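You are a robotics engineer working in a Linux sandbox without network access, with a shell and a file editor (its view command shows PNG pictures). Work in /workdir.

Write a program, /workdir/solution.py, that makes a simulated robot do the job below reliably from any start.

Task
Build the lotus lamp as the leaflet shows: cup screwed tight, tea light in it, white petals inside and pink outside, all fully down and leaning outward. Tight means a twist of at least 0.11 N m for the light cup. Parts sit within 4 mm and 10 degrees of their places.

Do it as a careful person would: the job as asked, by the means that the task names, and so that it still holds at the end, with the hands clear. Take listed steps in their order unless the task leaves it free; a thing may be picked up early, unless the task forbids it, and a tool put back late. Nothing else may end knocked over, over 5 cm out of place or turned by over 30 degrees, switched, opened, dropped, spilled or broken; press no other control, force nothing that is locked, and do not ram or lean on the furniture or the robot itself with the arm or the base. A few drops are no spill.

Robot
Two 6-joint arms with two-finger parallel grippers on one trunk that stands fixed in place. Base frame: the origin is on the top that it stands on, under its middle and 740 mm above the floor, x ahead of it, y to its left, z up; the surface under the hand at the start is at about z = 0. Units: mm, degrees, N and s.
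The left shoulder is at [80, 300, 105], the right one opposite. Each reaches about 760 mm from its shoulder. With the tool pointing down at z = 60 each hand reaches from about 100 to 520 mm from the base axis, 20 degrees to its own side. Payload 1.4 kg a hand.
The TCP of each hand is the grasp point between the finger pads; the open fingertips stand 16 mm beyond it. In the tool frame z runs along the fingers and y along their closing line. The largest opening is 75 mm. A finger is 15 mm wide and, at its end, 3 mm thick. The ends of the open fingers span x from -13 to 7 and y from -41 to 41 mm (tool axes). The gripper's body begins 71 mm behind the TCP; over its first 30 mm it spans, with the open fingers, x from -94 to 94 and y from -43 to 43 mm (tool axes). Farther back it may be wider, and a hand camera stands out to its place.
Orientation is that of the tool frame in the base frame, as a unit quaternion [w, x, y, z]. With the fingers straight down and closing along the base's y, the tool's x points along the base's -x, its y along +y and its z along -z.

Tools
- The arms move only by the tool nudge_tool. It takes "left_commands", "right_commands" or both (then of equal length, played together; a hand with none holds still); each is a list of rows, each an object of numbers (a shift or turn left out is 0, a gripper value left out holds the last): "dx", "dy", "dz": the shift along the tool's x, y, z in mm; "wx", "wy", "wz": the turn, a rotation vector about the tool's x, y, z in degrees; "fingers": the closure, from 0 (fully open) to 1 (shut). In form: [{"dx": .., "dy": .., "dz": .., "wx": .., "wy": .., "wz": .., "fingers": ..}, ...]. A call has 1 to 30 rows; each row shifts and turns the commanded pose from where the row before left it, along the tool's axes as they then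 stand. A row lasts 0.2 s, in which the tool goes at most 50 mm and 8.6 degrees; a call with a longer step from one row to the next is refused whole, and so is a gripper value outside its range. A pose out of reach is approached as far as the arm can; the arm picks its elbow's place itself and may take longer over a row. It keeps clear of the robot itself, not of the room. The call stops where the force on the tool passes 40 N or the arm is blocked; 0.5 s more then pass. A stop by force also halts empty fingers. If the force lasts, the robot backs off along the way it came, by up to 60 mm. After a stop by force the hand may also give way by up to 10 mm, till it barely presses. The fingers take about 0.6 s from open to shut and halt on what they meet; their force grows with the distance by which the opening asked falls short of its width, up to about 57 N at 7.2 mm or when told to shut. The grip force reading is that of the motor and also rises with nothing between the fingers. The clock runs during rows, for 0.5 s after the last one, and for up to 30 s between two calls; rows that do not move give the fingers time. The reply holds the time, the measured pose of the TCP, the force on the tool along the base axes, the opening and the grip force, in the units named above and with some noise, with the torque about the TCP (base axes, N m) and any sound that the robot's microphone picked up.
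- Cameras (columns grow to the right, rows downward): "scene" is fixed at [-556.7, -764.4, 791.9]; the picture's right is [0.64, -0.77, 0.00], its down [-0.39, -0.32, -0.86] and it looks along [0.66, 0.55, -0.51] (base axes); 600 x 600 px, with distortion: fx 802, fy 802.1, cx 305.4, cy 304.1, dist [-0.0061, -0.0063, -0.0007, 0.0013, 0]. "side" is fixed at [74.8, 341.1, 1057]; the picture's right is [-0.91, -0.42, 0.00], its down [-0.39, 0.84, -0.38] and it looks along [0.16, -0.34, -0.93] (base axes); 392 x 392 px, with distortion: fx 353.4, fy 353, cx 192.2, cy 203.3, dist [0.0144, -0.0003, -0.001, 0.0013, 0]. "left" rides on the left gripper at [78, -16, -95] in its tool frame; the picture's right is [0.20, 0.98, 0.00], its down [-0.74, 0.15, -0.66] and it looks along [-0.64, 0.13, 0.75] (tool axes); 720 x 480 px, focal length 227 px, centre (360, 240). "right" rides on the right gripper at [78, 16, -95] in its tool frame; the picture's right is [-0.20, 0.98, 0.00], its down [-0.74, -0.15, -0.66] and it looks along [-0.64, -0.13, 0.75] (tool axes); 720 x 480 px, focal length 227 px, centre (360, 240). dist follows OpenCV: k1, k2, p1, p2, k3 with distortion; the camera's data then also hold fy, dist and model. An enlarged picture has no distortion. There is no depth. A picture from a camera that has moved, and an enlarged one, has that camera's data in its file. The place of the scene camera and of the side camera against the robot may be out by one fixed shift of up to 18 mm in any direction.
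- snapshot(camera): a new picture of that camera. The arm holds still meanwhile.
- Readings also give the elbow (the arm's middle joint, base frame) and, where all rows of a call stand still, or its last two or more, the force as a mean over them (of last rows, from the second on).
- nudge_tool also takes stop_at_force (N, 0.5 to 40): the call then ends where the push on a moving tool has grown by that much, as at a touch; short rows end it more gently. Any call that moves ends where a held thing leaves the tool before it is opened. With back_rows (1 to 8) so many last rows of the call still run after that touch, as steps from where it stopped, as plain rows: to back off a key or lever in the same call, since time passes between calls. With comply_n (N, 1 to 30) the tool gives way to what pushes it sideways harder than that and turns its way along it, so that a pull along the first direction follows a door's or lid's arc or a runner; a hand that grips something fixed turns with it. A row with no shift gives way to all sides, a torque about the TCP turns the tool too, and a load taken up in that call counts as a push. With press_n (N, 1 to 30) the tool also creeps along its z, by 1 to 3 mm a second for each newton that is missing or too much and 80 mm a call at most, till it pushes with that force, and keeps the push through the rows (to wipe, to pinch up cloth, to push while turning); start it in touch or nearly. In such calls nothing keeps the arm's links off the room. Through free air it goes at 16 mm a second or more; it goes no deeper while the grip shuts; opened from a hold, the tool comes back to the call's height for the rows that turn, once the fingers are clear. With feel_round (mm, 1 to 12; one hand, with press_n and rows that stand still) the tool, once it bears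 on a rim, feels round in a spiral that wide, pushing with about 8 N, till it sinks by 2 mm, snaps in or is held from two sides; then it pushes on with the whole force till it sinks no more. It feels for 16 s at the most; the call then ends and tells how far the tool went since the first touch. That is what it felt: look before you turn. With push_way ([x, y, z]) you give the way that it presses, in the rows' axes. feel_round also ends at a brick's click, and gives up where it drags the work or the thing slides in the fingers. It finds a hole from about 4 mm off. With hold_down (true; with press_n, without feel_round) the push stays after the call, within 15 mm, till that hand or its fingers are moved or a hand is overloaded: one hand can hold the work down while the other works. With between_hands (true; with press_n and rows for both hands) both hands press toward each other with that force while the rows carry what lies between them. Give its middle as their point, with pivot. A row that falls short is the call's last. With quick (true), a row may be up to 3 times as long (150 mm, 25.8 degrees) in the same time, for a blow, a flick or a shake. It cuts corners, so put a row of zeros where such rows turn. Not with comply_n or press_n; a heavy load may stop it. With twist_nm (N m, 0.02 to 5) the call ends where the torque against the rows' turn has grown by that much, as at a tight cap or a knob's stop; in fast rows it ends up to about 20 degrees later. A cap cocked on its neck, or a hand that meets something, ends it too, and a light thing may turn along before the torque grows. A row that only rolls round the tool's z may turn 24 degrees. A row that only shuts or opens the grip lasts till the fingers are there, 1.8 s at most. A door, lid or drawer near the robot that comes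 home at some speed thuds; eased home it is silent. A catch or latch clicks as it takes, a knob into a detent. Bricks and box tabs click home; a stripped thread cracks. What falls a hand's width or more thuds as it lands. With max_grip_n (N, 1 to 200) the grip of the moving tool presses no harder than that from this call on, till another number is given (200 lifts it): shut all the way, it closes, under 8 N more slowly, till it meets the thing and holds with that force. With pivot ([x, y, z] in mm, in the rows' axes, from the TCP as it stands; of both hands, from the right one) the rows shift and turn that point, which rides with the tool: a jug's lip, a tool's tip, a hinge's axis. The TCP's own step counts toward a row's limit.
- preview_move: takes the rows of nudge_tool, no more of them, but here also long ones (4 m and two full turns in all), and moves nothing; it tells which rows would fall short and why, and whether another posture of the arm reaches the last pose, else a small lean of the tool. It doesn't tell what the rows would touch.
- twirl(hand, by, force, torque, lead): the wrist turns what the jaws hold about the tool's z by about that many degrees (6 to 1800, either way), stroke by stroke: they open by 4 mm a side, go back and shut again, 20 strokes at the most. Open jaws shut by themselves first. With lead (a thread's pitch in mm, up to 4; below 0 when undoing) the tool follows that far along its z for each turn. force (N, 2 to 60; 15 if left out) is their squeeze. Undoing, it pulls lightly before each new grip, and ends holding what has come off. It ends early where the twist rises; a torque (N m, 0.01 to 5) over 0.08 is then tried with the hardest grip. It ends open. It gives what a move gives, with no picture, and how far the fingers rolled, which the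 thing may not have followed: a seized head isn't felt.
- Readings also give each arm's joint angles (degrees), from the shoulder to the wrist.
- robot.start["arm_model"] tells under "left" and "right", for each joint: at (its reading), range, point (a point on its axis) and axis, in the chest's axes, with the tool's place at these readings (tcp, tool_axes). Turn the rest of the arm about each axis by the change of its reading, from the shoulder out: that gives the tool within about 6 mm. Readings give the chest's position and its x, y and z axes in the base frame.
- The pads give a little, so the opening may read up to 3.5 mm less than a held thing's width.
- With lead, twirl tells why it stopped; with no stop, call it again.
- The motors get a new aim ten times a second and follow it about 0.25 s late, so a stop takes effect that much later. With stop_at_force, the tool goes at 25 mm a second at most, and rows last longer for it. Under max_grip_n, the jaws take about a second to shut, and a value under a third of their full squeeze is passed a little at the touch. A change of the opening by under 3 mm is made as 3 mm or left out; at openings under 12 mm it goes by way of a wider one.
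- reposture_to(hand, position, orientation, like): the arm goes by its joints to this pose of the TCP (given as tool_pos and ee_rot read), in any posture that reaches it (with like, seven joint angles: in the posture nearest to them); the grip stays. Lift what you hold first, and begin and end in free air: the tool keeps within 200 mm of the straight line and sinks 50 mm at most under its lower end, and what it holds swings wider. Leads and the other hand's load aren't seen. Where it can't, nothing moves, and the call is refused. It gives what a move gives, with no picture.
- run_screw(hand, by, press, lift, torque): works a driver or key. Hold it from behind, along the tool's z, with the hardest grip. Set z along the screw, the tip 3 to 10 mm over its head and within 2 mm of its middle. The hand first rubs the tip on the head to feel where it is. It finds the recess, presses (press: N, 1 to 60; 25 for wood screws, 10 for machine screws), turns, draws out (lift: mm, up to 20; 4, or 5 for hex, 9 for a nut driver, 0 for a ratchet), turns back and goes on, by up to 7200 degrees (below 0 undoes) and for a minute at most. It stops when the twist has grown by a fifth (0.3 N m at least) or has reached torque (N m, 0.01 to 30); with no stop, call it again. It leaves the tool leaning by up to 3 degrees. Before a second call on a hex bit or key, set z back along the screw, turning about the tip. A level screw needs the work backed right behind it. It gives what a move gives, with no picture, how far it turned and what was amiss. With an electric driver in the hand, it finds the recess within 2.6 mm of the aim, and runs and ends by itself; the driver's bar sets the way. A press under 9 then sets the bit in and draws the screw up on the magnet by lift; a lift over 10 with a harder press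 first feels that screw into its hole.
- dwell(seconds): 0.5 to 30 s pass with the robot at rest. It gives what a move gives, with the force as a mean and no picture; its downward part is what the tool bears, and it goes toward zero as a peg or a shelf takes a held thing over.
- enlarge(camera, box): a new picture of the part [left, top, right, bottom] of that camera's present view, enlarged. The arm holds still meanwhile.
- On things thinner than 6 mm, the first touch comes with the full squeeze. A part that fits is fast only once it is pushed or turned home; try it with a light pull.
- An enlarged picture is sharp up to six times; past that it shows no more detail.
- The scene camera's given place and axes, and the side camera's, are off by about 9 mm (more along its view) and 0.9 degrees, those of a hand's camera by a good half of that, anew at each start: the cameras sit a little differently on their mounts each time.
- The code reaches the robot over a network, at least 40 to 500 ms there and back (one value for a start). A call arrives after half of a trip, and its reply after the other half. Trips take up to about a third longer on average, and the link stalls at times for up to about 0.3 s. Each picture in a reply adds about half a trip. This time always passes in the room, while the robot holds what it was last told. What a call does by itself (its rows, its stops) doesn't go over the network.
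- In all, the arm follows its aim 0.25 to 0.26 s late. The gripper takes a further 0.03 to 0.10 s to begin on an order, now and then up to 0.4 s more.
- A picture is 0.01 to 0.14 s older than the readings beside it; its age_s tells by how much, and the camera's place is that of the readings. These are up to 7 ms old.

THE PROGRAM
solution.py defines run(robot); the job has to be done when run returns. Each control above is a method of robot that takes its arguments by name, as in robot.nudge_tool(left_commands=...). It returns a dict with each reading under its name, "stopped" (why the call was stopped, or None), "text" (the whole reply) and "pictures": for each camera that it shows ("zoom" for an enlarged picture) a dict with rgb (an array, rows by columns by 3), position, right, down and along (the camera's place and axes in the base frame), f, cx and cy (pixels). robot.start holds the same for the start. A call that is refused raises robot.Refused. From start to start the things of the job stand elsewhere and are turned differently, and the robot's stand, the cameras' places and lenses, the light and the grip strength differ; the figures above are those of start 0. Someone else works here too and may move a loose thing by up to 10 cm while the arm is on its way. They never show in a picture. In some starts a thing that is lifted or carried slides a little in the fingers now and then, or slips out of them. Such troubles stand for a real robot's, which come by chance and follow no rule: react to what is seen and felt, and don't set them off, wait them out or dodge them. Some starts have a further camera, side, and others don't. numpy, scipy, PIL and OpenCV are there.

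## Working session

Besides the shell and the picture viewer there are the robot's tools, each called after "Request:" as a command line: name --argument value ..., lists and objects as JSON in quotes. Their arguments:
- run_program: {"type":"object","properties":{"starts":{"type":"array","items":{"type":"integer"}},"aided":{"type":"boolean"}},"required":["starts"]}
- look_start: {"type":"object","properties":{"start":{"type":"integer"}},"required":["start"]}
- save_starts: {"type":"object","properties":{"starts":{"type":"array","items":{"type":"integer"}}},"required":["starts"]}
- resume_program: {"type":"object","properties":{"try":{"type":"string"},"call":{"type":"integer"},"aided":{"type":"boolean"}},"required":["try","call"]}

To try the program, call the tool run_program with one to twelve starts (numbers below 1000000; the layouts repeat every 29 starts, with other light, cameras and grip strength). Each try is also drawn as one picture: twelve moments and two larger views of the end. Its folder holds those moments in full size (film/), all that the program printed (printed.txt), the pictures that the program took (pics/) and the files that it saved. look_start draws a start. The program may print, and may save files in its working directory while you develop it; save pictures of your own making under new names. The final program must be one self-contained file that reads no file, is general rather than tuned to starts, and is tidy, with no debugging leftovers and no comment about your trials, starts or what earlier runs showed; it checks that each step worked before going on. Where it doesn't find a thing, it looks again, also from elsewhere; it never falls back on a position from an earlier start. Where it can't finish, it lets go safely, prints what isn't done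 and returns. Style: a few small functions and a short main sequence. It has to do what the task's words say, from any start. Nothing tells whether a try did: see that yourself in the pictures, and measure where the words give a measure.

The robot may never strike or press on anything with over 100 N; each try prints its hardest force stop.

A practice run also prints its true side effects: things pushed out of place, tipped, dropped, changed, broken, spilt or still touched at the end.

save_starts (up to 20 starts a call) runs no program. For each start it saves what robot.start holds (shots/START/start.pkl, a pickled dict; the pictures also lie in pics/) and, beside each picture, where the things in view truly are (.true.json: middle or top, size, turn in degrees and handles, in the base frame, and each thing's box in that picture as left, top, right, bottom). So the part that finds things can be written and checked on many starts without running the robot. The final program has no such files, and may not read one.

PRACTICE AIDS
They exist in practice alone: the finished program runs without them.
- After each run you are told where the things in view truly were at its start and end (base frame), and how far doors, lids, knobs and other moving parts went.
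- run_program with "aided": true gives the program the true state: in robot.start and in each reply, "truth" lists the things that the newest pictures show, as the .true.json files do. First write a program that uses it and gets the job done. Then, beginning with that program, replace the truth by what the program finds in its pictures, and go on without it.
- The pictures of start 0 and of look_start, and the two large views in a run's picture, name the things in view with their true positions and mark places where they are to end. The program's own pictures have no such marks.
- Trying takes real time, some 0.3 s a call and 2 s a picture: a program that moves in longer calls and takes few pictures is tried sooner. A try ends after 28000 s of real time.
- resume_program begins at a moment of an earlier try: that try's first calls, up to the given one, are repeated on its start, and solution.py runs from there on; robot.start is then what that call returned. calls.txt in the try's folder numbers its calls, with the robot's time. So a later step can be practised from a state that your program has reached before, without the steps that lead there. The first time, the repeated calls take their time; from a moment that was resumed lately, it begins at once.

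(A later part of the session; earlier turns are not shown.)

```bash
cd /workdir; cat src/d_view.py src/e_calibrate.py
```

```text
# ---------------------------------------------------------------- pictures

OTHER, TABLE, ROSE, PALE, GREY, YELLOW, GREEN, WOOD, HIDDEN = range(9)
LOOKS = {'white': {PALE: 1, GREY: .7}, 'pink': {ROSE: 1}, 'yellow': {YELLOW: 1, WOOD: .7}, 'wood': {WOOD: 1},
         'gold': {YELLOW: 1, WOOD: 1, PALE: .7, GREY: .7, OTHER: .7}}


def tones(rgb):
    """Redness, blueness and lightness of each pixel."""
    r, g, b = cv2.split(np.log(cv2.GaussianBlur(rgb.astype(np.float32), (0, 0), .9) + 4))
    return np.dstack([r - g, b - g, g])


def table_tone(rgb):
    """The tone of the table, the bluest large surface; all colours are judged against it."""
    pixels = tones(rgb)[::4, ::4].reshape(-1, 3)
    pixels = pixels[pixels[:, 2] > 3.7]
    blue = pixels[:, 1] - pixels[:, 0]
    tone = np.median(pixels[(blue > np.percentile(blue, 82)) & (blue < np.percentile(blue, 92))], 0)
    for _ in range(4):
        tone = np.median(pixels[norm(pixels[:, :2] - tone[:2]) < .1], 0)
    return tone


def label(red, blue, light):
    plain = (abs(red - .22) < .15) & (abs(blue + .2) < .17)
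    table = (abs(red) < .16) & (abs(blue) < .13) & (blue - red > -.13) | (abs(red + .15) < .15) & (abs(blue - .12) < .12)
    rules = {TABLE: table, ROSE: (red > .42) & (blue > -.2) & (blue < .35 * red), PALE: plain & (light > .1),
             GREY: plain, YELLOW: (blue < -.95) & (red > .2), GREEN: (red < -.05) & (blue < -.3),
             WOOD: (blue < -.37) & (red > .1)}
    return np.select(list(rules.values()), list(rules), OTHER).astype(np.uint8)


class View:
    """A hand camera's picture, with each pixel labelled by its colour."""

    def __init__(self, arm, picture):
        self.arm, self.focal = arm, picture['f']
        self.slack = .01    # by how much the camera's place may be out
        self.centre = np.array([picture['cx'], picture['cy']]) - .5
        reading = arm.reading.copy()
        axes = np.array([picture[axis] for axis in ('right', 'down', 'along')]).T
        reading[:3, :3] = Rotation.from_matrix(axes @ arm.lens[:3, :3].T).as_matrix()
        self.q = unchain(inv(arm.shoulder) @ reading)[0]
        self.place(arm.camera(self.q))
        red, blue, light = cv2.split(tones(picture['rgb']) - arm.table_tone)
        self.labels, self.light = label(red, blue, light), np.exp(light / 2).astype(np.float16)

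    def place(self, pose):
        self.pose, self.inverse = pose, inv(pose)

    def project(self, points):
        seen = apply(self.inverse, points)
        return self.focal * seen[..., :2] / np.maximum(seen[..., 2:], 1) + self.centre

    def scale(self, points):
        """Pixels to the millimetre at these points."""
        return self.focal / np.maximum(apply(self.inverse, points)[..., 2], 1)

    def pick(self, image, pixels, outside):
        x, y = np.moveaxis(np.rint(np.clip(pixels, -1, 1e4)).astype(np.int32), -1, 0)
        height, width = image.shape
        inside = (x >= 0) & (y >= 0) & (x < width) & (y < height)
        return np.where(inside, image[np.clip(y, 0, height - 1), np.clip(x, 0, width - 1)], outside)

    def colours(self, points):
        return self.pick(self.labels, self.project(points), HIDDEN)

    def hide(self, centres, radii):
        """Marks the convex hull of these balls as hidden."""
        front = apply(self.inverse, centres)[:, 2] > radii + 5
        rings = facing(centres[front] - self.pose[:3, 3])[:, None] @ np.c_[circle(1, count=10), np.zeros(10)][..., None]
        points = centres[front, None] + rings[..., :3, 0] * radii[front, None, None]
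        if len(points):
            pixels = np.clip(self.project(points.reshape(-1, 3)), -8000, 8000).astype(np.int32)
            cv2.fillConvexPoly(self.labels, cv2.convexHull(pixels), HIDDEN)

    def field(self, colour, pixels):
        """How much these pixels look like the inside of a solid of that colour; nan where it can't be told."""
        labels = self.pick(self.labels, pixels, HIDDEN)
        if colour in LOOKS:
            return likeness(colour)[labels]
        covered = np.isin(labels, (HIDDEN, ROSE, PALE, GREY, TABLE) if colour == 'light' else HIDDEN)
        return np.where(covered, np.nan, 2 * self.pick(self.light, pixels, 0).astype(float))

    def match(self, colour, points, normals, reach):
        """How far along their normals (mm) these edge points lie from the edges seen, and how clear these are."""
        scale = self.scale(points)
        spacing = np.maximum(reach * scale / 10, .5)
        offsets = spacing[:, None] * np.arange(-13, 14)
        beside = normals[:, None, ::-1] * [1, -1] * np.array([-1, 0, 1])[:, None, None, None]
        values = self.field(colour, self.project(points)[:, None] + offsets[..., None] * normals[:, None] + beside).mean(0)
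        drop = sum(w * (values[:, 3 - k:24 - k] - values[:, 3 + k:24 + k]) for k, w in ((1, .5), (2, .3), (3, .2)))
        visible = np.isfinite(drop[:, 10]) & ((colour not in LOOKS) | ~(values[:, 6:21] > .6).all(1))
        drop, offsets = np.nan_to_num(drop), offsets[:, 3:24]
        best = (drop * (1 - .004 * np.arange(-10, 11) ** 2)).argmax(1)[:, None]
        weights = np.maximum(drop, 0) ** 2 * (abs(np.arange(21) - best) <= 3) + 1e-9
        clear = np.take_along_axis(drop, best, 1)[:, 0] > (.35 if colour in LOOKS else .12)
        return (weights * offsets).sum(1) / weights.sum(1) / scale, clear & visible, visible


def shown(part, pose, views):
    """The share of the part's middle that has its colour in these pictures, where nothing hides it."""
    colour, points, _ = part.probes[0]
    labels = np.concatenate([view.colours(apply(pose, points)) for view in views])
    own = likeness(colour)[labels] > 0
    return (own.sum() + 2) / ((own | ~np.isin(labels, (HIDDEN, ROSE, PALE))).sum() + 3)


def likeness(colour):
    return np.array([LOOKS[colour].get(kind, 0) for kind in range(HIDDEN)] + [np.nan])


@dataclass
class Fit:
    pose: np.ndarray
    share: float    # of the visible outline that lies on edges in the pictures
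    count: int      # of the edge points that do
    spread: np.ndarray  # covariance of a shift and a turn about the shape's centre
    shifts: np.ndarray  # of the shape in each view, within its slack


def edge_equations(shape, pose, view, reach, level):
    """For each edge found: how a small motion of the shape moves it, how far it is off, and its noise."""
    equations, visible = [], 0
    for colour, points, normals in shape.edges(view, pose):
        points, normals = points[points[:, 2] > level], normals[points[:, 2] > level]
        miss, found, seen = view.match(colour, points, normals, reach)
        rays = apply(view.inverse, points)
        push = np.c_[normals, -(normals * rays[:, :2]).sum(1) / rays[:, 2]] @ view.pose[:3, :3].T
        lever = np.radians(np.cross(points - apply(pose, shape.centre), push))
        equations.append(np.c_[push, lever, miss, np.hypot(.2, .5 / view.scale(points))][found])
        visible += seen.sum()
    return np.vstack(equations), visible


def fit(shape, pose, views, doubt=(6, 6, 6, 8, 8, 8), reaches=(6, 4, 3, 2, 1.2, 1), level=-99.):
    """The pose near `pose` that lays the shape's edges above that level on the pictures. `doubt` tells how far off
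    it may be (standard deviations, or a covariance), and each view's slack how far off its camera may be."""
    doubt = np.asarray(doubt, float)
    prior = np.diag(1 / np.repeat([1., 1.] + [view.slack for view in views], 3) ** 2)
    prior[:6, :6] = inv(doubt if doubt.ndim == 2 else np.diag(doubt ** 2))
    total = np.zeros(len(prior))
    for reach in reaches:
        blocks, visible = [], 0
        for k, view in enumerate(views):
            rows, seen = edge_equations(shape, shift(*total[6 + 3 * k:9 + 3 * k]) @ pose, view, reach, level)
            blocks.append(np.c_[rows[:, :6], np.kron(np.eye(len(views))[k], rows[:, :3]), rows[:, 6:]])
            visible += seen
        rows = np.vstack(blocks)
        slopes, miss, noise = rows[:, :-2], rows[:, -2], np.maximum(rows[:, -1], (reach - 1) / 4)
        step = np.zeros(len(prior))
        for tolerance in (4, 2, 1.5, 1.5):
            weights = 1 / (noise ** 2 + ((miss - slopes @ step) / tolerance) ** 2) / shape.redundancy
            normal = (slopes.T * weights) @ slopes + prior
            step = np.linalg.solve(normal, (slopes.T * weights) @ miss - prior @ total)
        total += step
        pivot = shift(*apply(pose, shape.centre))
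        pose = pivot @ motion(step[:6]) @ inv(pivot) @ pose
    count = int((abs(miss - slopes @ step) < 2 * noise).sum())
    return Fit(pose, count / max(visible, 1), count, inv(normal)[:6, :6], total[6:].reshape(-1, 3))


def best_fit(part, guesses, views, reaches=(8, 6, 4, 3, 2, 1.2, 1), level=-99.):
    fits = [fit(part, pose, views, doubt, reaches, level) for pose, doubt in guesses]
    return max(fits, key=lambda found: found.share * found.count ** .5)


# ---------------------------------------------------------------- finding the base, calibrating the arms

def base_place(view, near, within):
    """Where a picture shows a yellow disc in a green ring, within that distance of `near`."""
    steps = np.arange(-within - 76, within + 77, 3.)
    radius = np.hypot(*np.meshgrid(*[np.arange(-75, 76, 3.)] * 2))
    disc, ring = [(zone / zone.sum()).astype(np.float32) for zone in ((radius > 26) & (radius < 47), (radius > 52) & (radius < 72))]
    top, tier = [view.colours(grid(near[0] + steps, near[1] + steps, [z])).reshape(len(steps), -1) for z in (YELLOW_TOP, GREEN_TOP)]
    score = sum(cv2.matchTemplate(image.astype(np.float32), kernel, cv2.TM_CCORR) for image, kernel in (
        (1. * (top == YELLOW) - (top == GREEN) - np.isin(top, (TABLE, WOOD)), disc),
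        (1. * (tier == GREEN) - .5 * (tier == YELLOW) - np.isin(tier, (TABLE, WOOD)), ring)))
    i, j = np.unravel_index(score.argmax(), score.shape)
    return shift(near[0] + steps[i + 25], near[1] + steps[j + 25]) if score.max() > .35 else None


def base_turn(view, pose):
    """The pose turned, by 36 degrees at most, so that its slots lie on the dark places."""
    poses = pose @ turn('z', np.arange(-36, 36.))
    inside, beside = [view.field('light', view.project(apply(poses, apply(BASE.slots, spots).reshape(-1, 3))))
                      for spots in (grid((-6, 6), (-1.5, 1.5), [0]), grid((-14, 14), (-1.5, 1.5), [0]))]
    return poses[np.nansum(beside - inside, 1).argmax()]


def sight_base(view, guess, within):
    """The base's pose in one picture, or None. It is sought within that distance of the guess."""
    def sure(found):
        return found.share > .72 and found.count > 50

    found = fit(BASE, guess, [view], (3, 3, 3, 1, 1, 2), (3, 2, 1.2, 1, 1))
    place = None if sure(found) and within < 20 else base_place(view, guess[:2, 3], within)
    if place is not None:
        pose = fit(DRUM, place @ turn('z', twist(guess)[5]), [view], (15, 15, 15, 3, 3, 1), (10, 7, 4, 2)).pose
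        for reaches in ((4, 3), (4, 3, 2, 1.2, 1, 1)):
            found = fit(BASE, base_turn(view, pose), [view], (15, 15, 15, 5, 5, 15), reaches)
            pose = found.pose
    return found if sure(found) else None


@dataclass
class Sighting:
    """The base as one arm's camera saw it."""
    arm: Arm
    q: np.ndarray
    seen: np.ndarray
    weight: np.ndarray

    @classmethod
    def of(cls, view, found):
        spread = 4 * found.spread + np.diag([.3, .3, .3, .08, .08, .08]) ** 2
        return cls(view.arm, view.q, view.inverse @ found.pose @ shift(*BASE.centre), inv(np.linalg.cholesky(spread)))


def adjust(arms, sightings, moved_at=None):
    """The arms' errors and the base's last pose that explain the sightings best, and the misfit of each.
    If `moved_at` is given, the base was moved just before that sighting."""
    count = len(Arm.DOUBT)
    q, seen, weights = [np.array([getattr(s, key) for s in sightings]) for key in ('q', 'seen', 'weight')]
    later = np.arange(len(sightings)) >= (moved_at or 0)

    def tops(x):
        poses = np.zeros((len(sightings), 4, 4))
        for arm, errors in zip(arms, x[:-6].reshape(2, count)):
            own = np.array([s.arm is arm for s in sightings])
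            poses[own] = arm.camera(q[own], errors) @ seen[own]
        return poses

    def misfits(x):
        poses, (east, north, yaw) = tops(x), np.where(later[:, None], x[-3:], x[-6:-3]).T
        turned = twist(poses @ turn('z', -yaw))
        turned[:, 5] = (turned[:, 5] + 36) % 72 - 36
        off = (weights @ (turned - np.c_[east, north, np.full(len(q), YELLOW_TOP), np.zeros((len(q), 3))])[..., None])[..., 0]
        return np.r_[off.ravel(), x[:-6] / np.tile(Arm.DOUBT, 2)]

    x = np.r_[arms[0].errors, arms[1].errors, np.zeros(6)]
    x[-6:] = twist(tops(x)[[0, -1]])[:, [0, 1, 5]].ravel()
    result = least_squares(misfits, x, x_scale='jac', ftol=1e-4)
    errors, (east, north, yaw) = result.x[:-6].reshape(2, count), result.x[-3:]
    return result.cost, errors, shift(east, north) @ turn('z', yaw), norm(result.fun[:6 * len(q)].reshape(-1, 6))
```

```bash
cd /workdir; cat src/f_cell.py src/g_setup.py src/g_survey.py
```

```text
# ---------------------------------------------------------------- moving and looking

LEAN = .45      # of the leaflet


def joint_line(start, end, step):
    count = int(norm((end - start) * LEVERS) / step) + 1
    return np.linspace(start, end, count + 1)[1:]


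def ball_gaps(centres, radii, others, other_radii):
    """For each ball, the gap to the nearest of the others."""
    gaps = np.full(centres.shape[:-1], 99.)
    reach = radii[:, None] + 30
    near = ((centres > (others - other_radii[:, None]).min(0) - reach)
            & (centres < (others + other_radii[:, None]).max(0) + reach)).all(-1)
    gaps[near] = (cdist(centres[near], others) - other_radii).min(1)
    return np.where(near, gaps - radii, 99.)


def in_sight(eyes, points, centres, radii, beyond=0.):
    """For each eye and point: whether the line through them misses the balls, up to so far beyond the point."""
    seen = np.zeros((len(eyes), len(points)), bool)
    for k, offsets in enumerate(centres - eyes[:, None]):
        rays = points - eyes[k]
        along = unit(rays) @ offsets.T
        hit = along > np.sqrt(np.maximum((offsets ** 2).sum(1) - radii ** 2, 0))
        seen[k] = ~(hit & (along < norm(rays)[:, None] + beyond)).any(1)
    return seen


class Cell:
    """The robot in its room. It moves the arms clear of all that is known to be there."""
    MAST = np.vstack([circle(45, 20), circle(45, 60), *[circle(30, z, 12) for z in range(80, 500, 20)]])

    def __init__(self, robot):
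        self.robot = robot
        self.arms = [Arm(name, robot.start) for name in ('left', 'right')]
        self.middle = 0.    # of the strip of the table that is surveyed
        self.forget(100.)

    def forget(self, height):
        """Takes the table for unknown: the arms then stay so high above it, and well before the leaflet."""
        self.floor, self.wall, self.obstacles = height, 500., {}
        self.put('mast', self.MAST)

    def other(self, arm):
        return self.arms[arm is self.arms[0]]

    def put(self, key, points):
        """Enters an obstacle; with None, takes it out."""
        self.obstacles.pop(key, None)
        if points is not None:
            self.obstacles[key] = points
        self.tree = cKDTree(np.vstack(list(self.obstacles.values())))

    def room_gaps(self, points):
        """Distances from the table, the things on it, the leaflet behind them and whatever is beside the surveyed strip."""
        x, y, z = np.moveaxis(points, -1, 0)
        beside = np.maximum(610 - abs(y - self.middle), z - np.clip(x - 200, 80, 300))
        gaps = np.minimum.reduce([z - self.floor, .9 * (self.wall + LEAN * z - x), beside])
        low = (z < 220) | (x < 120) | (x > 500)
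        gaps[low] = np.minimum(gaps[low], self.tree.query(points[low], distance_upper_bound=80)[0])
        return gaps

    def clearance(self, arm, q, width=None, ahead=False):
        """The least gap of the arm and its load at these joint angles; more room is left far from the fingertips.
        For planning `ahead`, the load is left out and the other arm is taken as parked."""
        other = self.other(arm)
        centres, radii = arm.balls(q, width)
        radii = radii + arm.padding
        own = norm(centres[..., 64:90:2, None, :] - centres[..., None, 98:, :]) - radii[64:90:2, None] - radii[98:]
        centres, radii = centres[..., :101, :], radii[:101]
        if arm.load and not ahead:
            centres = np.concatenate([centres, apply(arm.tool(q) @ arm.hold, arm.load.balls)], -2)
            radii = np.r_[radii, np.full(len(arm.load.balls), 2.)]
        gaps = np.minimum(self.room_gaps(centres) - radii,
                          ball_gaps(centres, radii, *(other.balls(other.rest) if ahead else other.body())))
        wrist = apply(turn('z', -q[..., 0]) @ chain(q)[4], np.zeros(3))[..., 0]
        guard = arm.guard(q, arm.width if width is None else width)
        return np.minimum.reduce([gaps.min(-1), own.min((-1, -2)) + 15, 3 * (guard - 3), wrist - 40])

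    def command(self, mover, tool, **arguments):
        try:
            reply = dict(getattr(self.robot, tool)(**arguments))
        except self.robot.Refused as refusal:
            raise Trouble('a move was refused: %s' % refusal) from None
        if 'out of reach' in reply['text']:
            reply['stopped'] = reply['stopped'] or 'out of reach'
        for arm in self.arms:
            arm.read(reply)
            if reply['stopped'] and arm is mover or max(apart(arm.aim, arm.reading) / np.array([20, 5])) > 1:
                arm.aim, arm.trim = arm.reading, np.zeros(6)
        for arm in self.arms:
            if arm.load and arm.width < 3.5:
                part, arm.load = arm.load, None
                raise Trouble('the %s slipped out of the fingers' % part.name)
        return reply

    def follow(self, arm, path, **options):
        """Drives through these joint angles, a row each. Tells why it stopped, or None."""
        for poses in np.array_split(arm.shoulder @ chain(np.array(path) + arm.trim)[-1], (len(path) + 29) // 30):
            steps = twist(inv(np.concatenate([[arm.aim], poses[:-1]])) @ poses)
            arm.aim = poses[-1]
            stopped = self.rows(arm, [dict(zip(('dx', 'dy', 'dz', 'wx', 'wy', 'wz'), step)) for step in steps.tolist()], **options)
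            if stopped:
                return stopped
        return None

    def rows(self, arm, rows, **options):
        return self.command(arm, 'nudge_tool', **{arm.name + '_commands': rows}, **options)['stopped']

    def open_to(self, arm, width):
        arm.pinching, arm.load = False, None
        self.rows(arm, [{'fingers': float(np.clip(1 - width / 75, 0, 1))}])

    def shut(self, arm, force):
        arm.pinching = True
        self.rows(arm, [{'fingers': 1.}], max_grip_n=force)

    def slide(self, arm, pose, step=20., **options):
        """Moves the tool straight to a true pose."""
        path, spare = arm.solve(between(arm.tool(arm.goal()), pose, step, min(step, 7)))
        if spare.min() < -2:
            raise NoWay('the straight way leaves the reach of the arm')
        return self.follow(arm, path, **options)

    def withdraw(self, arm, pose):
        """Moves the tool straight toward a true pose, as far as the arm reaches."""
        path, spare = arm.solve(between(arm.tool(arm.goal()), pose, 10, 5))
        within = np.minimum.accumulate(np.minimum(spare + 2, arm.guard(path, arm.width))) > 0
        if within.any():
            self.follow(arm, path[within])

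    def settle(self, arm, point, tolerance, rounds):
        """Makes up for the joints' friction, till this point of the tool is where it was sent. Tells how far off it stays."""
        goal = arm.goal()
        for left in range(rounds, -1, -1):
            miss = norm(apply(arm.tool(), point) - apply(arm.tool(goal), point))
            if miss < tolerance or miss > 6 or not left:
                return miss
            arm.trim = np.clip(arm.trim + .8 * (goal - arm.q), -1.5, 1.5)
            self.follow(arm, [goal])

    def route(self, arm, goal):
        """Joint angles to pass on a free way to the goal."""
        ends = np.array([arm.q, goal])
        tight = np.minimum(self.clearance(arm, ends), 12) - 1.5
        if tight[1] < -4:
            raise NoWay('no room for the %s arm at its goal' % arm.name)

        def free(start, end):
            path = joint_line(start, end, 10)
            wanted = np.minimum((tight + .1 * norm((path[:, None] - ends) * LEVERS)).min(1), 12)
            return all((self.clearance(arm, path[i::4]) > wanted[i::4]).all() for i in range(min(4, len(path))))

        if free(*ends):
            return [goal]
        trees = [[[end]] for end in ends]
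        for attempt in range(500):
            spread = np.array([10, 12, 12, 15, 15, 20]) * (.5 + attempt / 50) ** .5
            share = RNG.choice([0, .5, 1])
            via = np.clip(ends[0] + share * (ends[1] - ends[0]) + [0, -12, 0, 0, 0, 0] + spread * RNG.normal(size=6), LOW + 3, HIGH - 3)
            if self.clearance(arm, via) < 12 or via[2] < 22 or not 10 < via[1:4].sum() < 270:
                continue
            ways = [next((way + [via] for way in [tree[0], *sorted(tree[1:], key=lambda w: norm((w[-1] - via) * LEVERS))[:2]]
                          if free(way[-1], via)), None) for tree in trees]
            if all(ways):
                return ways[0][1:] + ways[1][-2::-1]
            for tree, way in zip(trees, ways):
                tree += [way] if way else []
        raise NoWay('no free way for the %s arm' % arm.name)

    def travel(self, arm, goal, opening=None):
        """Goes to these joint angles by a free way, with the fingers so far open."""
        if opening is not None and opening < arm.width - 1:
            self.open_to(arm, opening)
        arm.trim = np.zeros(6)
        path, start = [], arm.goal()
        for end in self.route(arm, goal):
            shares = np.linspace(0, 1, 101)
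            poses = chain(start + shares[:, None] * (end - start))[-1]
            distance, angle = apart(poses[:-1], poses[1:])
            effort = np.r_[0, np.cumsum(np.maximum(distance / 45, angle / 8))]
            shares = np.interp(np.linspace(0, effort[-1], int(effort[-1]) + 2)[1:], effort, shares)
            path += [*(start + shares[:, None] * (end - start)), end]
            start = end
        stopped = self.follow(arm, path[:-1])
        if stopped or max(apart(arm.tool(), arm.tool(goal)) / np.array([18, 5])) > 1:
            raise Trouble('the %s arm was held up: %s' % (arm.name, stopped))
        if opening is not None and opening > arm.width + 1:
            self.open_to(arm, opening)

    def park(self, arm):
        if not arm.parked():
            self.travel(arm, arm.rest)

    def look(self, arm, target=None, radius=None):
        """A picture from the arm's camera, enlarged around the target if there is one."""
        if target is None:
            picture = self.robot.snapshot(camera=arm.name)['pictures'][arm.name]
        else:
            x, y, z = apply(inv(arm.camera(arm.q)), target)
            half = np.clip(227 * radius * norm([x, y, z]) / z ** 2, 40, 240) * np.array([1.5, 1])
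            middle = np.clip(227 * np.array([x, y]) / z + (360, 240), half, (720, 480) - half)
            box = [int(edge) for edge in (*(middle - half), *(middle + half))]
            picture = self.robot.enlarge(camera=arm.name, box=box)['pictures']['zoom']
        view = View(arm, picture)
        for body in self.arms:
            centres, radii = body.balls(body.q)
            for name, lump in LUMPS.items():
                if body is not arm or name != 'camera':
                    view.hide(centres[lump], radii[lump] * 1.15 + .7)
        return view

    def viewpoints(self, arm, target, near, far, elevation=30., count=4000):
        """Free joint angles from which the camera looks at the target, and the directions it is seen from."""
        ways = unit(RNG.normal(size=(count, 3)) + [0, 0, .7])
        ways = ways[ways[:, 2] > np.sin(np.radians(elevation))]
        roll, down, aside, distance = RNG.uniform((0, -28, -27, near), (360, -14, 27, far), (len(ways), 4)).T
        cameras = shift(*(target + ways * distance[:, None]).T) @ facing(-ways) @ turn('z', roll) @ turn('y', aside) @ turn('x', down)
        q, spare = arm.solve(cameras @ inv(arm.eye()))
        q, ways, eyes = [values[spare > 4][:300] for values in (q, ways, cameras[:, :3, 3])]
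        centres, radii = arm.balls(q)
        good = in_sight(eyes, target[None], centres[:, 93:], radii[93:] + 25)[:, 0] & (self.clearance(arm, q) > 14)
        good &= ball_gaps(centres, radii + 15, *self.other(arm).body()).min(-1) > 25
        return q[good], ways[good]

    def visible(self, arm, eyes, points):
        """Which of the points the arm's camera sees from each of these places."""
        near = [apply(body.tool() @ body.hold, body.load.skin) for body in self.arms if body.load]
        near = np.vstack(near + [self.tree.data[self.tree.query_ball_point(points.mean(0), 130)]])
        near = near[(cdist(near, points).min(1) > 7) & (near[:, 2] > points[:, 2].min())]
        near = np.unique(np.round(near / 6) * 6, axis=0)
        centres, radii = self.other(arm).balls(self.other(arm).q)
        return in_sight(eyes, points, near, 4.5) & in_sight(eyes, points, centres, radii * 1.15 + 1, 1e3)


def telling_views(cell, arm, target, count):
    """Viewpoints on the base that together tell most about the arm's errors, in a short order."""
    q, _ = cell.viewpoints(arm, target, 150, max(300, norm(target - arm.shoulder[:3, 3]) - 250), 38, 12000)
    q = q[cell.visible(arm, arm.camera(q)[:, :3, 3], target + circle(40, count=6)).mean(1) > .8]
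    if not len(q):
        raise Trouble('the %s arm cannot see the base' % arm.name)
    top = shift(*target)
    seen = inv(arm.camera(q)) @ top
    slopes = np.stack([twist(inv(top) @ arm.camera(q, arm.errors + change) @ seen) for change in np.diag(Arm.DOUBT)], -1)
    slopes /= np.array([.4, .4, .5, .2, .2, .15])[:, None] * np.maximum(norm(seen[:, :3, 3]) / 200, 1)[:, None, None]
    gains, known, chosen = slopes.transpose(0, 2, 1) @ slopes, np.eye(len(Arm.DOUBT)), []
    for _ in range(count):
        best = np.linalg.slogdet(known + gains)[1].argmax()
        known, chosen = known + gains[best], chosen + [q[best]]
        gains[best] = 0
    return short_order(arm.q, chosen)


def short_order(start, stops):
    stops, ordered = list(stops), [start]
    while stops:
        ordered.append(stops.pop(np.argmin([abs(stop - ordered[-1]).max() for stop in stops])))
    return ordered[1:]


def search_base(cell, arm):
    """Looks over the table till the base is in view."""
    middle = np.array([400., 80, 50])
    for attempt in range(8):
        q, ways = cell.viewpoints(arm, middle + attempt * RNG.normal(0, 20, 3) * [1, 2, 0], 280, 420, 35)
        cell.travel(arm, q[(norm((q - arm.q) * LEVERS) - 500 * ways[:, 2]).argmin()])
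        view = cell.look(arm)
        place = base_place(view, middle, 300)
        if place is not None and place[0, 3] < 560:
            return place
    raise Trouble('the base is not to be seen')


def look_at_base(cell, arm, base):
    """A picture of the base from where the arm stands and the base's pose in it; wider if it isn't where it was."""
    for radius, within in ((105, 45), (230, 140)):
        view = cell.look(arm, apply(base, BASE.centre), radius)
        found = sight_base(view, base, within)
        if found:
            break
    return view, found


def find_base(cell, arm, base):
    """The pose that the base has now."""
    for attempt in range(5):
        guess = base if attempt < 2 else search_base(cell, arm) @ turn('z', twist(base)[5])
        q, ways = cell.viewpoints(arm, apply(guess, BASE.centre), 170, 380, 40)
        if len(q):
            cell.travel(arm, q[(norm((q - arm.q) * LEVERS) * RNG.uniform(1, 1 + attempt, len(q)) - 900 * ways[:, 2]).argmin()])
            _, found = look_at_base(cell, arm, guess)
            if found:
                return upright(found.pose)
    raise Trouble('the base cannot be measured')


def calibrate(cell):
    """Learns both arms' errors from many looks at the base, and returns the base's pose."""
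    sightings, base = [], None
    for arm, count in zip(cell.arms * 3, (2, 7, 6, 1, 3, 3)):
        cell.park(cell.other(arm))
        base = search_base(cell, arm) if base is None else base
        for q in telling_views(cell, arm, apply(base, BASE.centre), count):
            cell.travel(arm, q)
            view, found = look_at_base(cell, arm, base)
            if found:
                sightings.append(Sighting.of(view, found))
                base = upright(found.pose)
        if min(sum(s.arm is arm for s in sightings) for arm in cell.arms) < 6 or count > 3:
            continue
        cost, errors, base, misfits = adjust(cell.arms, sightings)
        if misfits.max() > 8:
            cost, errors, base, misfits = min((adjust(cell.arms, sightings, k) for k in range(1, len(sightings))), key=lambda r: r[0])
        if misfits.max() <= 8:
            cell.arms[0].errors, cell.arms[1].errors = errors
            return base
        sightings.pop(misfits.argmax())
    raise Trouble('the arms could not be calibrated')


# ---------------------------------------------------------------- surveying the table

def sharpness(eyes, points, seen):
    """For each eye and point: what a picture tells of the point's place, as an inverse covariance."""
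    rays = points - eyes[:, None]
    across = np.eye(3) - unit(rays)[..., :, None] * unit(rays)[..., None, :]
    return across * (seen / (.3 + norm(rays) / 500))[..., None, None] ** 2


def overviews(cell, arm, told, places, count=7):
    """Wide pictures that add most to what is `told` of the places on the arm's side of the table."""
    cell.park(cell.other(arm))
    cell.open_to(arm, 15)
    targets = grid((150, 320, 500), cell.middle + np.arange(-400, 401, 160), [0])
    q = np.vstack([cell.viewpoints(arm, target, 260, 400, 45, 600)[0][:30] for target in targets if target[1] * arm.side > -100])
    centres, radii = arm.balls(q)
    clear = (centres[:, :93, 2].min(1) > 170) & (abs(centres[:, :93, 1] - cell.middle).max(1) < 600)
    q, centres = q[clear], centres[clear]
    cameras = arm.camera(q)
    rays, eyes = apply(inv(cameras), places), cameras[:, :3, 3]
    seen = ((abs(rays[..., :2]) < rays[..., 2:] * [1.5, 1]).all(-1) & in_sight(eyes, places, centres[:, 1::2], radii[1::2] + 5)
            & in_sight(eyes, places, *[balls[90:] for balls in cell.other(arm).body()]))
    gains, chosen = sharpness(eyes, places, seen * unit(eyes[:, None] - places)[..., 2]), []
    for _ in range(count):
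        best = (np.linalg.slogdet(told + gains)[1] @ (places[:, 1] * arm.side > -100)).argmax()
        told += gains[best]
        chosen.append(q[best])
        gains[best] = 0
    for q in short_order(arm.q, chosen):
        cell.travel(arm, q)
        view = cell.look(arm)
        view.slack = 1.
        yield view


class Evidence:
    """For each little cube of the space over the table: the share of the pictures that show each colour there."""
    STEP, SHAPE = 4., (175, 311, 26)
    KINDS = dict(LOOKS, gold={YELLOW: 1, WOOD: 1}, table={TABLE: 1}, foreign={OTHER: 1, GREEN: 1})

    def __init__(self, views, middle):
        self.views, self.origin = views, np.array([24, middle - 620, 1])
        places = self.origin + self.STEP * grid(*map(range, self.SHAPE[:2]), [0])
        values = np.array([[looks.get(kind, 0) for kind in range(HIDDEN)] for looks in self.KINDS.values()])
        shares = np.zeros((len(values), len(places), self.SHAPE[2]), np.float32)
        for layer in range(self.SHAPE[2]):
            points, votes = places + (0, 0, self.STEP * layer), np.zeros((HIDDEN + 1, len(places)))
            for view in views:
                votes[view.colours(points), np.arange(len(points))] += np.minimum(view.scale(points), 1) ** 2
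            shares[..., layer] = values @ votes[:HIDDEN] / (votes[:HIDDEN].sum(0) + .1)
        self.shares = dict(zip(self.KINDS, shares.reshape(-1, *self.SHAPE)))
        self.places = places.reshape(*self.SHAPE[:2], 3)[..., :2]
        self.solid = self.shares['table'] < .01

    def cubes(self, points):
        return tuple(np.clip(np.rint((points - self.origin) / self.STEP).astype(int), 0, np.array(self.SHAPE) - 1).T)

    def footprint(self, points):
        """The places on the table under these points, with a margin."""
        marks = np.zeros(self.SHAPE[:2], bool)
        marks[self.cubes(points)[:2]] = True
        return ndimage.binary_fill_holes(ndimage.maximum_filter(marks, 5))

    def explain(self, points):
        """Clears the colours at, over and under the points of a thing that is known."""
        marks = np.zeros(self.SHAPE, bool)
        marks[self.cubes(points)] = True
        marks = ndimage.maximum_filter(marks, (3, 3, 11))
        for kind in ('white', 'pink', 'gold', 'table'):
            self.shares[kind][marks] = 0

    def best(self, part, near):
        """How well the part can explain the colours near that point (at most 1), and at which pose."""
        fields = [(self.shares[colour] - self.shares['table'], self.shares[colour]) for colour, _, _ in part.probes]
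        middle = shift(*-part.probes[0][1].mean(0))

        def sample(field, points):
            return ndimage.map_coordinates(field, np.moveaxis((points - self.origin) / self.STEP, -1, 0), order=1, mode='nearest')

        def score(poses):
            inside, outside = [np.concatenate([sample(field[k], apply(poses @ middle, probe[1 + k]))
                                               for field, probe in zip(fields, part.probes)], -1) for k in (0, 1)]
            lowest = apply(poses @ middle, part.balls)[..., 2].min(-1)
            likely = np.minimum(.03 * lowest, 0) - .004 * np.maximum(lowest - 8, 0) + .06 * poses[..., 2, 2]
            return inside.mean(-1) - 1.3 * outside.mean(-1) + likely

        seeds = near + RNG.normal(size=(4000, 3)) * [9, 9, 9]
        poses = shift(*seeds.T) @ turn('z', RNG.uniform(0, 360, len(seeds))) @ turn('x', RNG.uniform(0, 360, len(seeds)))
        scores = score(poses)
        for step, keep in zip(np.geomspace(6, 1, 30), np.geomspace(120, 6, 30).astype(int)):
            poses = poses[np.argsort(-scores)[:keep]]
            tries = poses[:, None] @ motion(RNG.normal(size=(keep, 16, 6)) * step * [1, 1, 1, 2, 2, 3] * RNG.random((keep, 16, 1)))
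            tries[:, 0] = poses
            scores = score(tries)
            poses, scores = tries[np.arange(keep), scores.argmax(1)], scores.max(1)
        return scores.max(), Thing(part, poses[scores.argmax()] @ middle)

    def find(self, parts, allowed):
        """The likeliest things in the allowed places, one at most for each of these parts, which are of one colour."""
        found, untried = [], allowed.copy()
        like = self.shares[parts[0].probes[0][0]]
        for _ in range(len(parts) + 3):
            blobs = ndimage.uniform_filter(like - self.shares['table'], (6, 6, 3)) - .8 * ndimage.uniform_filter(like, (25, 25, 3))
            blobs = np.where(untried[..., None], blobs[..., :19] - .01 * np.arange(19), -1)
            spot = self.origin + self.STEP * np.array(np.unravel_index(blobs.argmax(), blobs.shape))
            untried &= norm(self.places - spot[:2]) > 15
            score, thing = max((self.best(part, spot) for part in dict.fromkeys(parts)), key=lambda item: item[0])
            if score > .3:
                fitted = best_fit(thing.part, thing.part.guesses(thing.pose), self.views, (8, 6, 4, 3, 2, 2))
                self.explain(np.vstack([thing.skin(), apply(fitted.pose, thing.part.skin)]))
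                found.append((score + fitted.share, Thing(thing.part, fitted.pose)))
        ranked = [thing for score, thing in sorted(found, key=lambda item: -item[0]) if score > .85]
        return [thing for part in dict.fromkeys(parts) for thing in [t for t in ranked if t.part is part][:parts.count(part)]]

    def racks(self):
        wood, racks = (self.shares['wood'] - self.shares['table'])[..., 6], []
        for _ in range(3):
            blobs = ndimage.uniform_filter(wood, 47, mode='constant', cval=-1)
            if blobs.max() > .6:
                place = self.places.reshape(-1, 2)[blobs.argmax()]
                guesses = [(shift(*place) @ turn('z', yaw), (9, 9, 1, .2, .2, 9)) for yaw in range(0, 180, 30)]
                found = best_fit(RACK, guesses, self.views, (16, 12, 8, 5, 3, 2))
                wood = np.where(norm(self.places - place) < 130, -1, wood)
                racks += [Thing(RACK, upright(found.pose))] if found.share > .5 else []
        return racks

    def foot(self, known):
        """Along the table: where the cards at the back begin, as the table is not seen any farther."""
        covered = ndimage.minimum_filter1d(self.solid[..., 0] & ~known, 7, axis=0, origin=-3) & (self.places[..., 0] > 470)
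        foot = np.where(covered, self.places[..., 0], 760).min(0)
        return ndimage.minimum_filter(ndimage.grey_closing(foot, 45), 9) - 2

    def clutter(self, known):
        """Points on the low things that are none of the known ones."""
        far = ~ndimage.maximum_filter(known, 11)[..., None]
        solid = (self.solid & (far | (self.shares['foreign'] > .6)))[..., 1:8]
        solid &= ndimage.uniform_filter(solid.astype(np.float32), 3) > .3
        solid &= ~ndimage.binary_erosion(np.pad(solid, ((0, 0), (0, 0), (1, 0)), constant_values=True))[..., 1:]
        return self.origin + self.STEP * (np.argwhere(solid) + (0, 0, 1))


def read_table(views, lamp, middle, wanted):
    """The wanted parts that these pictures show, and points on all else. `lamp` holds points on the lamp."""
    evidence = Evidence(views, middle)
    racks = evidence.racks()
    on_racks, on_lamp = evidence.footprint(np.vstack([Cell.MAST[:1]] + [rack.skin() for rack in racks])), evidence.footprint(lamp)
    evidence.explain(np.vstack([lamp, Cell.MAST[Cell.MAST[:, 2] < 100]]))
    x, y = np.moveaxis(evidence.places, -1, 0)
    large = ndimage.grey_opening(evidence.solid[..., 1] & ~on_racks & ~on_lamp, 20, mode='nearest')
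    on_mounts = (x < 105) & (abs(abs(y) - 300) < 110)
    allowed = ~ndimage.maximum_filter(large, 5) & ~on_mounts & (abs(y - middle) < 575)
    things = []
    for colour, places in (('pink', allowed), ('white', allowed), ('gold', allowed & ~on_racks & ~on_lamp)):
        parts = [part for part in wanted if part.probes[0][0] == colour]
        things += evidence.find(parts, places) if parts else []
    known = on_racks | on_lamp | evidence.footprint(np.vstack([lamp] + [thing.skin() for thing in things]))
    foot = evidence.foot(known)
    evidence.solid[on_lamp | (x > ndimage.minimum_filter(foot, 15) - 32)] = False
    cards = [np.c_[foot + LEAN * z, y[0], np.full(len(foot), z)][::2] for z in range(0, 280, 7)]
    return things, np.vstack([evidence.clutter(known)] + cards + [rack.skin() for rack in racks])
```

```bash
cd /workdir; cat src/h_grips.py src/i_hands.py
```

```text
# ---------------------------------------------------------------- ways to hold a part

TIP = 16.           # of the fingers, beyond the tool's point
APPROACH = 45.      # the last of the way to a part or a seat is straight
PASS = 3.           # the cost of a hand-over
PLAY = {'wall': (2, .3, 2, .7, 4, .7), 'tab': (2.5, .7, 2.5, 6, 6, 6), 'blade': (2.5, .7, 2.5, 4, 8, 4)}


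@dataclass(eq=False)
class Grip:
    name: str
    pose: np.ndarray    # of the tool in the part's frame
    width: float
    opening: float      # to come and go with
    cost: float


def grips_at(name, frame, width, depths, angles, cost=0.):
    """Grips that close along the frame's y, on its origin, from these directions and so deep."""
    return [Grip(name, frame @ turn('y', angle) @ turn('z', flip) @ shift(.4 * depth - 2, 0, depth - TIP),
                 width, min(width + 12, 75), cost + 12 / (depth + 2))
            for angle in angles for flip in (0, 180) for depth in depths]


@functools.cache
def grips_of(part):
    """A petal is held by its edges only: on something as thin as its faces the squeeze jumps and cracks it."""
    if not isinstance(part, Petal):
        width, height = (45.6, 22.) if part is CUP else (38., 19.)
        leans = (0, 12, 24, 36, 60, 90, 120, 150)
        return [grip for around in range(0, 180, 15) for lean in {*leans, *[-lean for lean in leans], 180}
                for grip in grips_at('wall', turn('z', around) @ shift(z=height), width, [6.], [180 + lean], min(abs(lean), 36) / 12)]
    around = np.arange(0, 360, 10.)
    grips = grips_at('tab', shift(z=12) @ turn('z', 90), 18., (2., 4., 7.), around)
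    for along, roll, depth in ((5, 0, 4.), (19, 0, 4.), (14, -13, 3.), (14, 13, 3.), (6, -13, 4.), (6, 13, 4.)):
        grips += grips_at('tab', shift(z=along) @ turn('z', 90 + roll), 18., [depth], around, .5 + abs(roll) / 9)
    corners = part.half(part.STATIONS, [1]).reshape(2, -1, 3).mean(0)
    for i, j in ((3, 3), (2, 3), (3, 2), (2, 4), (4, 2), (1, 4), (4, 1)):
        one, other = corners[i], corners[j] * [-1, 1, 1]
        frame = shift(*(one + other) / 2) @ facing(one - other) @ turn('x', 90)
        grips += grips_at('blade', frame, norm(one - other) + 1.5, (1.5, 4., 9.), around, .5 + abs(i - j) / 3)
    skin = cKDTree(part.skin)

    def roomy(grip):
        centres, radii = gripper_balls(1, [grip.width + 1] + [grip.opening] * 3)
        return (skin.query(apply(grip.pose @ shift(z=[0, -10, -25, -APPROACH]), centres), distance_upper_bound=40)[0] - radii).min() > -.3

    return [grip for grip in grips if roomy(grip)]


@functools.cache
def relays(part):
    """A few firm grips from all sides, for the way between two hand-overs."""
    least = {name: min((grip.cost for grip in grips_of(part) if grip.name == name), default=0) for name in PLAY}
    return [grip for grip in grips_of(part) if grip.cost == least[grip.name]][::3]


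def held(arm):
    """The grip as it has turned out."""
    return replace(arm.grip, pose=inv(arm.hold))


def options(cell, arm, grips, stations, enough):
    """The grips that have enough room at all stations, each with a cost. A station is the part's pose, how far the
    tool is drawn back, and how much wider than the grip the fingers stand (None: as wide as they come with)."""
    poses, widths, openings = [np.array([getattr(grip, key) for grip in grips]) for key in ('pose', 'width', 'opening')]
    solved = [arm.solve(pose @ poses @ shift(z=-back)) for pose, back, _ in stations]
    spare = np.min([spare for _, spare in solved], 0)
    gaps = np.where(spare > 1.5 + np.clip(enough, 0, 1.5), 99., -99.)
    for (q, _), (_, _, wider) in zip(solved, stations):
        left = gaps > enough
        if left.any():
            width = openings if wider is None else widths + wider
            gaps[left] = np.minimum(gaps[left], cell.clearance(arm, q[left], width[left], ahead=True))
    costs = np.interp(gaps, (-3, -1, 0, 1, 3, 8), (20, 8, 4, 2.2, 1, 0)) + 8 / spare.clip(1)
    return {grip: grip.cost + cost for grip, gap, cost in zip(grips, gaps, costs) if gap > enough}


def picks(cell, arm, part, pose):
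    stations = [(pose, back, None) for back in (0, 15, APPROACH)] + [(shift(z=up) @ pose, 0, 0) for up in (15, 35)]
    found = options(cell, arm, grips_of(part), stations, -2.5)
    return [(found[grip], grip) for name, most in (('wall', None), ('tab', 25), ('blade', 25))
            for grip in sorted((grip for grip in found if grip.name == name), key=found.get)[:most]]


def placings(cell, arm, pose, grips, enough):
    stations = [(pose, back, 7) for back in (0, 12, 25)] + [(shift(z=up) @ pose, 0, 0) for up in (20, APPROACH)]
    return options(cell, arm, grips, stations, enough)


def room_between(giver, given, taken):
    """The gap between two grippers on one part, while one comes and the other goes."""
    (first, first_radii), (second, second_radii) = gripper_balls(giver.side, given.opening), gripper_balls(-giver.side, taken.opening)
    return min((cdist(apply(given.pose @ shift(z=-gone), first), apply(taken.pose @ shift(z=-coming), second))
                - first_radii[:, None] - second_radii).min() for gone, coming in ((0, 0), (25, 0), (0, 25)))


MEETINGS = shift(*RNG.uniform((190, -130, 140), (400, 130, 320), (4000, 3)).T) @ motion(
    np.c_[np.zeros((4000, 3)), Rotation.random(4000, RNG).as_rotvec(degrees=True)])


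def meeting(cell, part, giver, given, taker, taken):
    """A pose of the part in free air at which both arms can hold it, or None."""
    if room_between(giver, given, taken) < 6:
        return None
    poses = MEETINGS @ shift(*-part.centre)
    spares = 22 - poses[:, 2, 3] / 30 + np.minimum(cdist(poses[:, :2, 3], cell.obstacles['lamp'][::40, :2]).min(1), 60) / 6
    for arm, grip, back in ((giver, given, 0), (taker, taken, 0), (giver, given, APPROACH), (taker, taken, APPROACH)):
        spares = np.minimum(spares, arm.solve(poses @ grip.pose @ shift(z=-back))[1])
        poses, spares = poses[spares > 8], spares[spares > 8]
    for pose in poses[np.argsort(-spares)[:10]]:
        q = [arm.solve(pose @ grip.pose @ shift(z=[0, -APPROACH]))[0] for arm, grip in ((giver, given), (taker, taken))]
        (first, first_radii), (second, second_radii) = giver.balls(q[0][0], 40), taker.balls(q[1][0], 40)
        gaps = cdist(first, second) - first_radii[:, None] - second_radii
        if min(gaps[90:].min(), gaps[:, 90:].min(), cell.room_gaps(apply(pose, part.balls)).min()) > 25 and all(
                cell.clearance(arm, angles, 60, ahead=True).min() > 20 for arm, angles in zip((giver, taker), q)):
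            return pose
    return None


def cheapest(cell, part, starts, ends):
    """The cheapest chain of grips from a start to an end, with a hand-over between any two, or None.
    A link is an arm, its grip, and where that is taken. `starts` holds costs and links, `ends` the costs of (arm, grip)."""
    least, order, done = min(ends.values(), default=0), itertools.count(), set()

    def entry(cost, links):
        return cost + ends.get(links[-1][:2], PASS + least), next(order), cost, links

    heap = sorted(entry(cost, [link]) for cost, link in starts)
    for _ in range(12000):
        if not heap or not ends:
            break
        _, _, cost, (*before, (arm, grip, where)) = heapq.heappop(heap)
        if (arm, grip) in done:
            continue
        where = meeting(cell, part, *before[-1][:2], arm, grip) if before else where
        if where is None:
            continue
        links, other = before + [(arm, grip, where)], cell.other(arm)
        if (arm, grip) in ends:
            return links
        done.add((arm, grip))
        for taken in [end for owner, end in ends if owner is other] + relays(part) * (len(links) < 3):
            if taken.name != grip.name or taken.name == 'wall':
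                heapq.heappush(heap, entry(cost + PASS + taken.cost, links + [(other, taken, None)]))
    return None


# ---------------------------------------------------------------- measuring, taking and passing parts

FINGERTIPS, PADS = np.array([0, 0, TIP]), np.array([0, 0, TIP - 5])
GRIP_FORCE = 20.


def plain_behind(eyes, points):
    """For each eye and point: whether the point is seen against the table, not the leaflet or the room."""
    rays = points - eyes[:, None]
    ground = points + rays * (points[:, 2] / np.maximum(-rays[..., 2], 1e-3))[..., None]
    return (ground[..., 0] > -50) & (ground[..., 0] < 550) & (abs(ground[..., 1]) < 700)


def close_views(cell, arm, points, radius, count=2, elevation=30., near=130.):
    """Enlarged pictures that best tell where these points are: so many, if the arm gets to enough places."""
    target, points = points.mean(0), points[::len(points) // 20 + 1]
    q = np.vstack([cell.viewpoints(arm, target, near + least, near + most, elevation)[0] for least, most in ((0, 100), (100, 290))])
    eyes = arm.camera(q)[:, :3, 3]
    seen = (cell.visible(arm, eyes, points) * (.3 + .7 * plain_behind(eyes, points))).mean(1)
    gains, told, views = sharpness(eyes, target[None], seen[:, None])[:, 0], np.eye(3) / 4, []
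    for _ in range(min(count + 3, len(q))):
        best = (np.linalg.slogdet(told + gains)[1] - norm((q - arm.q) * LEVERS) / 800).argmax()
        goal, gain, q, gains = q[best], gains[best], np.delete(q, best, 0), np.delete(gains, best, 0)
        try:
            cell.travel(arm, goal)
        except NoWay:
            continue
        told = told + gain
        views.append(cell.look(arm, target, radius))
        views[-1].slack = 1.2
        if len(views) == count:
            break
    return views


def size(part):
    return norm(part.skin - part.centre).max()


def sure(found):
    return found.share > .55 and found.count > 30


def measure(cell, arm, part, guesses):
    """The part's pose from close looks, and these."""
    views = []
    for more in (18, 45):
        views += close_views(cell, arm, apply(guesses[0][0], part.balls), size(part) + more)
        found = views and best_fit(part, guesses, views)
        if found and sure(found):
            return found.pose, views
        guesses = guesses + [(shift(*RNG.normal(0, 6, 3)) @ pose, doubt) for pose, doubt in guesses * 3]
    raise Trouble('the %s is not where it was' % part.name)


def holds(arm, more=(2, 2, 2, .7, .7, .7)):
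    """Poses that the part in the hand may have, each with its covariance: it can shift and swing between the pads."""
    tool = arm.tool()
    lever = apply(tool @ arm.hold, arm.load.centre) - apply(tool, PADS)
    slopes = np.kron(np.eye(2), tool[:3, :3])
    slopes[:3, 3:] = np.radians(np.cross(tool[:3, :3].T, lever)).T
    doubt = (slopes * np.square(PLAY[arm.grip.name])) @ slopes.T + np.diag(np.square(more))
    return [(tool @ shift(*PADS) @ turn('y', swing) @ shift(*-PADS) @ arm.hold, doubt) for swing in (0, -15, 15)]


def seize(cell, arm, part, pose, grip, views):
    """Goes to the part, looks once more, moves in and shuts the fingers on it."""
    cell.travel(arm, arm.solve(pose @ grip.pose @ shift(z=-APPROACH))[0], grip.opening)
    view = cell.look(arm, apply(pose, part.centre), size(part) + 10)
    if shown(part, pose, [view]) < .45:
        raise Trouble('the %s has been moved' % part.name)
    if plain_behind(view.pose[None, :3, 3], apply(pose, part.balls)).mean() > .7:
        view.slack = .4
        pose = fit(part, pose, views + [view], (3, 3, 3, 2, 2, 2), (4, 3, 2, 1.2, 1)).pose
    cell.slide(arm, pose @ grip.pose @ shift(z=-14), 12)
    if cell.slide(arm, pose @ grip.pose, 4, stop_at_force=25) and apart(arm.tool(), pose @ grip.pose)[0] > 4:
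        grip.cost += 3
        raise Trouble('the fingers met something on their way to the %s' % part.name)
    cell.settle(arm, FINGERTIPS, 1.3, 2)
    cell.shut(arm, GRIP_FORCE)
    if not -6 < arm.width - grip.width < 3:
        grip.cost += 3
        raise Trouble('the fingers missed the %s' % part.name)
    pads = shift(*PADS)
    slid = twist(inv(arm.tool() @ pads) @ pose @ grip.pose @ pads) * [1, 0, 1, 0, 1, 0]
    arm.load, arm.grip, arm.hold = part, grip, pads @ motion(slid) @ inv(grip.pose @ pads)


def let_go(cell, arm, wider=12., back=APPROACH):
    cell.open_to(arm, arm.grip.width + wider)
    cell.withdraw(arm, arm.tool(arm.goal()) @ shift(z=-back))


def hand_over(cell, giver, taken, place):
    """Passes the part to the other arm, unless it lies too far otherwise in the hand than planned. Returns who holds it."""
    part, taker = giver.load, cell.other(giver)
    cell.park(taker)
    cell.travel(giver, giver.solve(place @ inv(giver.hold))[0])
    pose, views = measure(cell, taker, part, holds(giver))
    giver.hold = inv(giver.tool()) @ pose
    if room_between(giver, held(giver), taken) < 2.5 or taker.solve(pose @ taken.pose @ shift(z=[0, -APPROACH]))[1].min() < 1:
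        return giver
    seize(cell, taker, part, pose, taken, views)
    let_go(cell, giver)
    return taker
```

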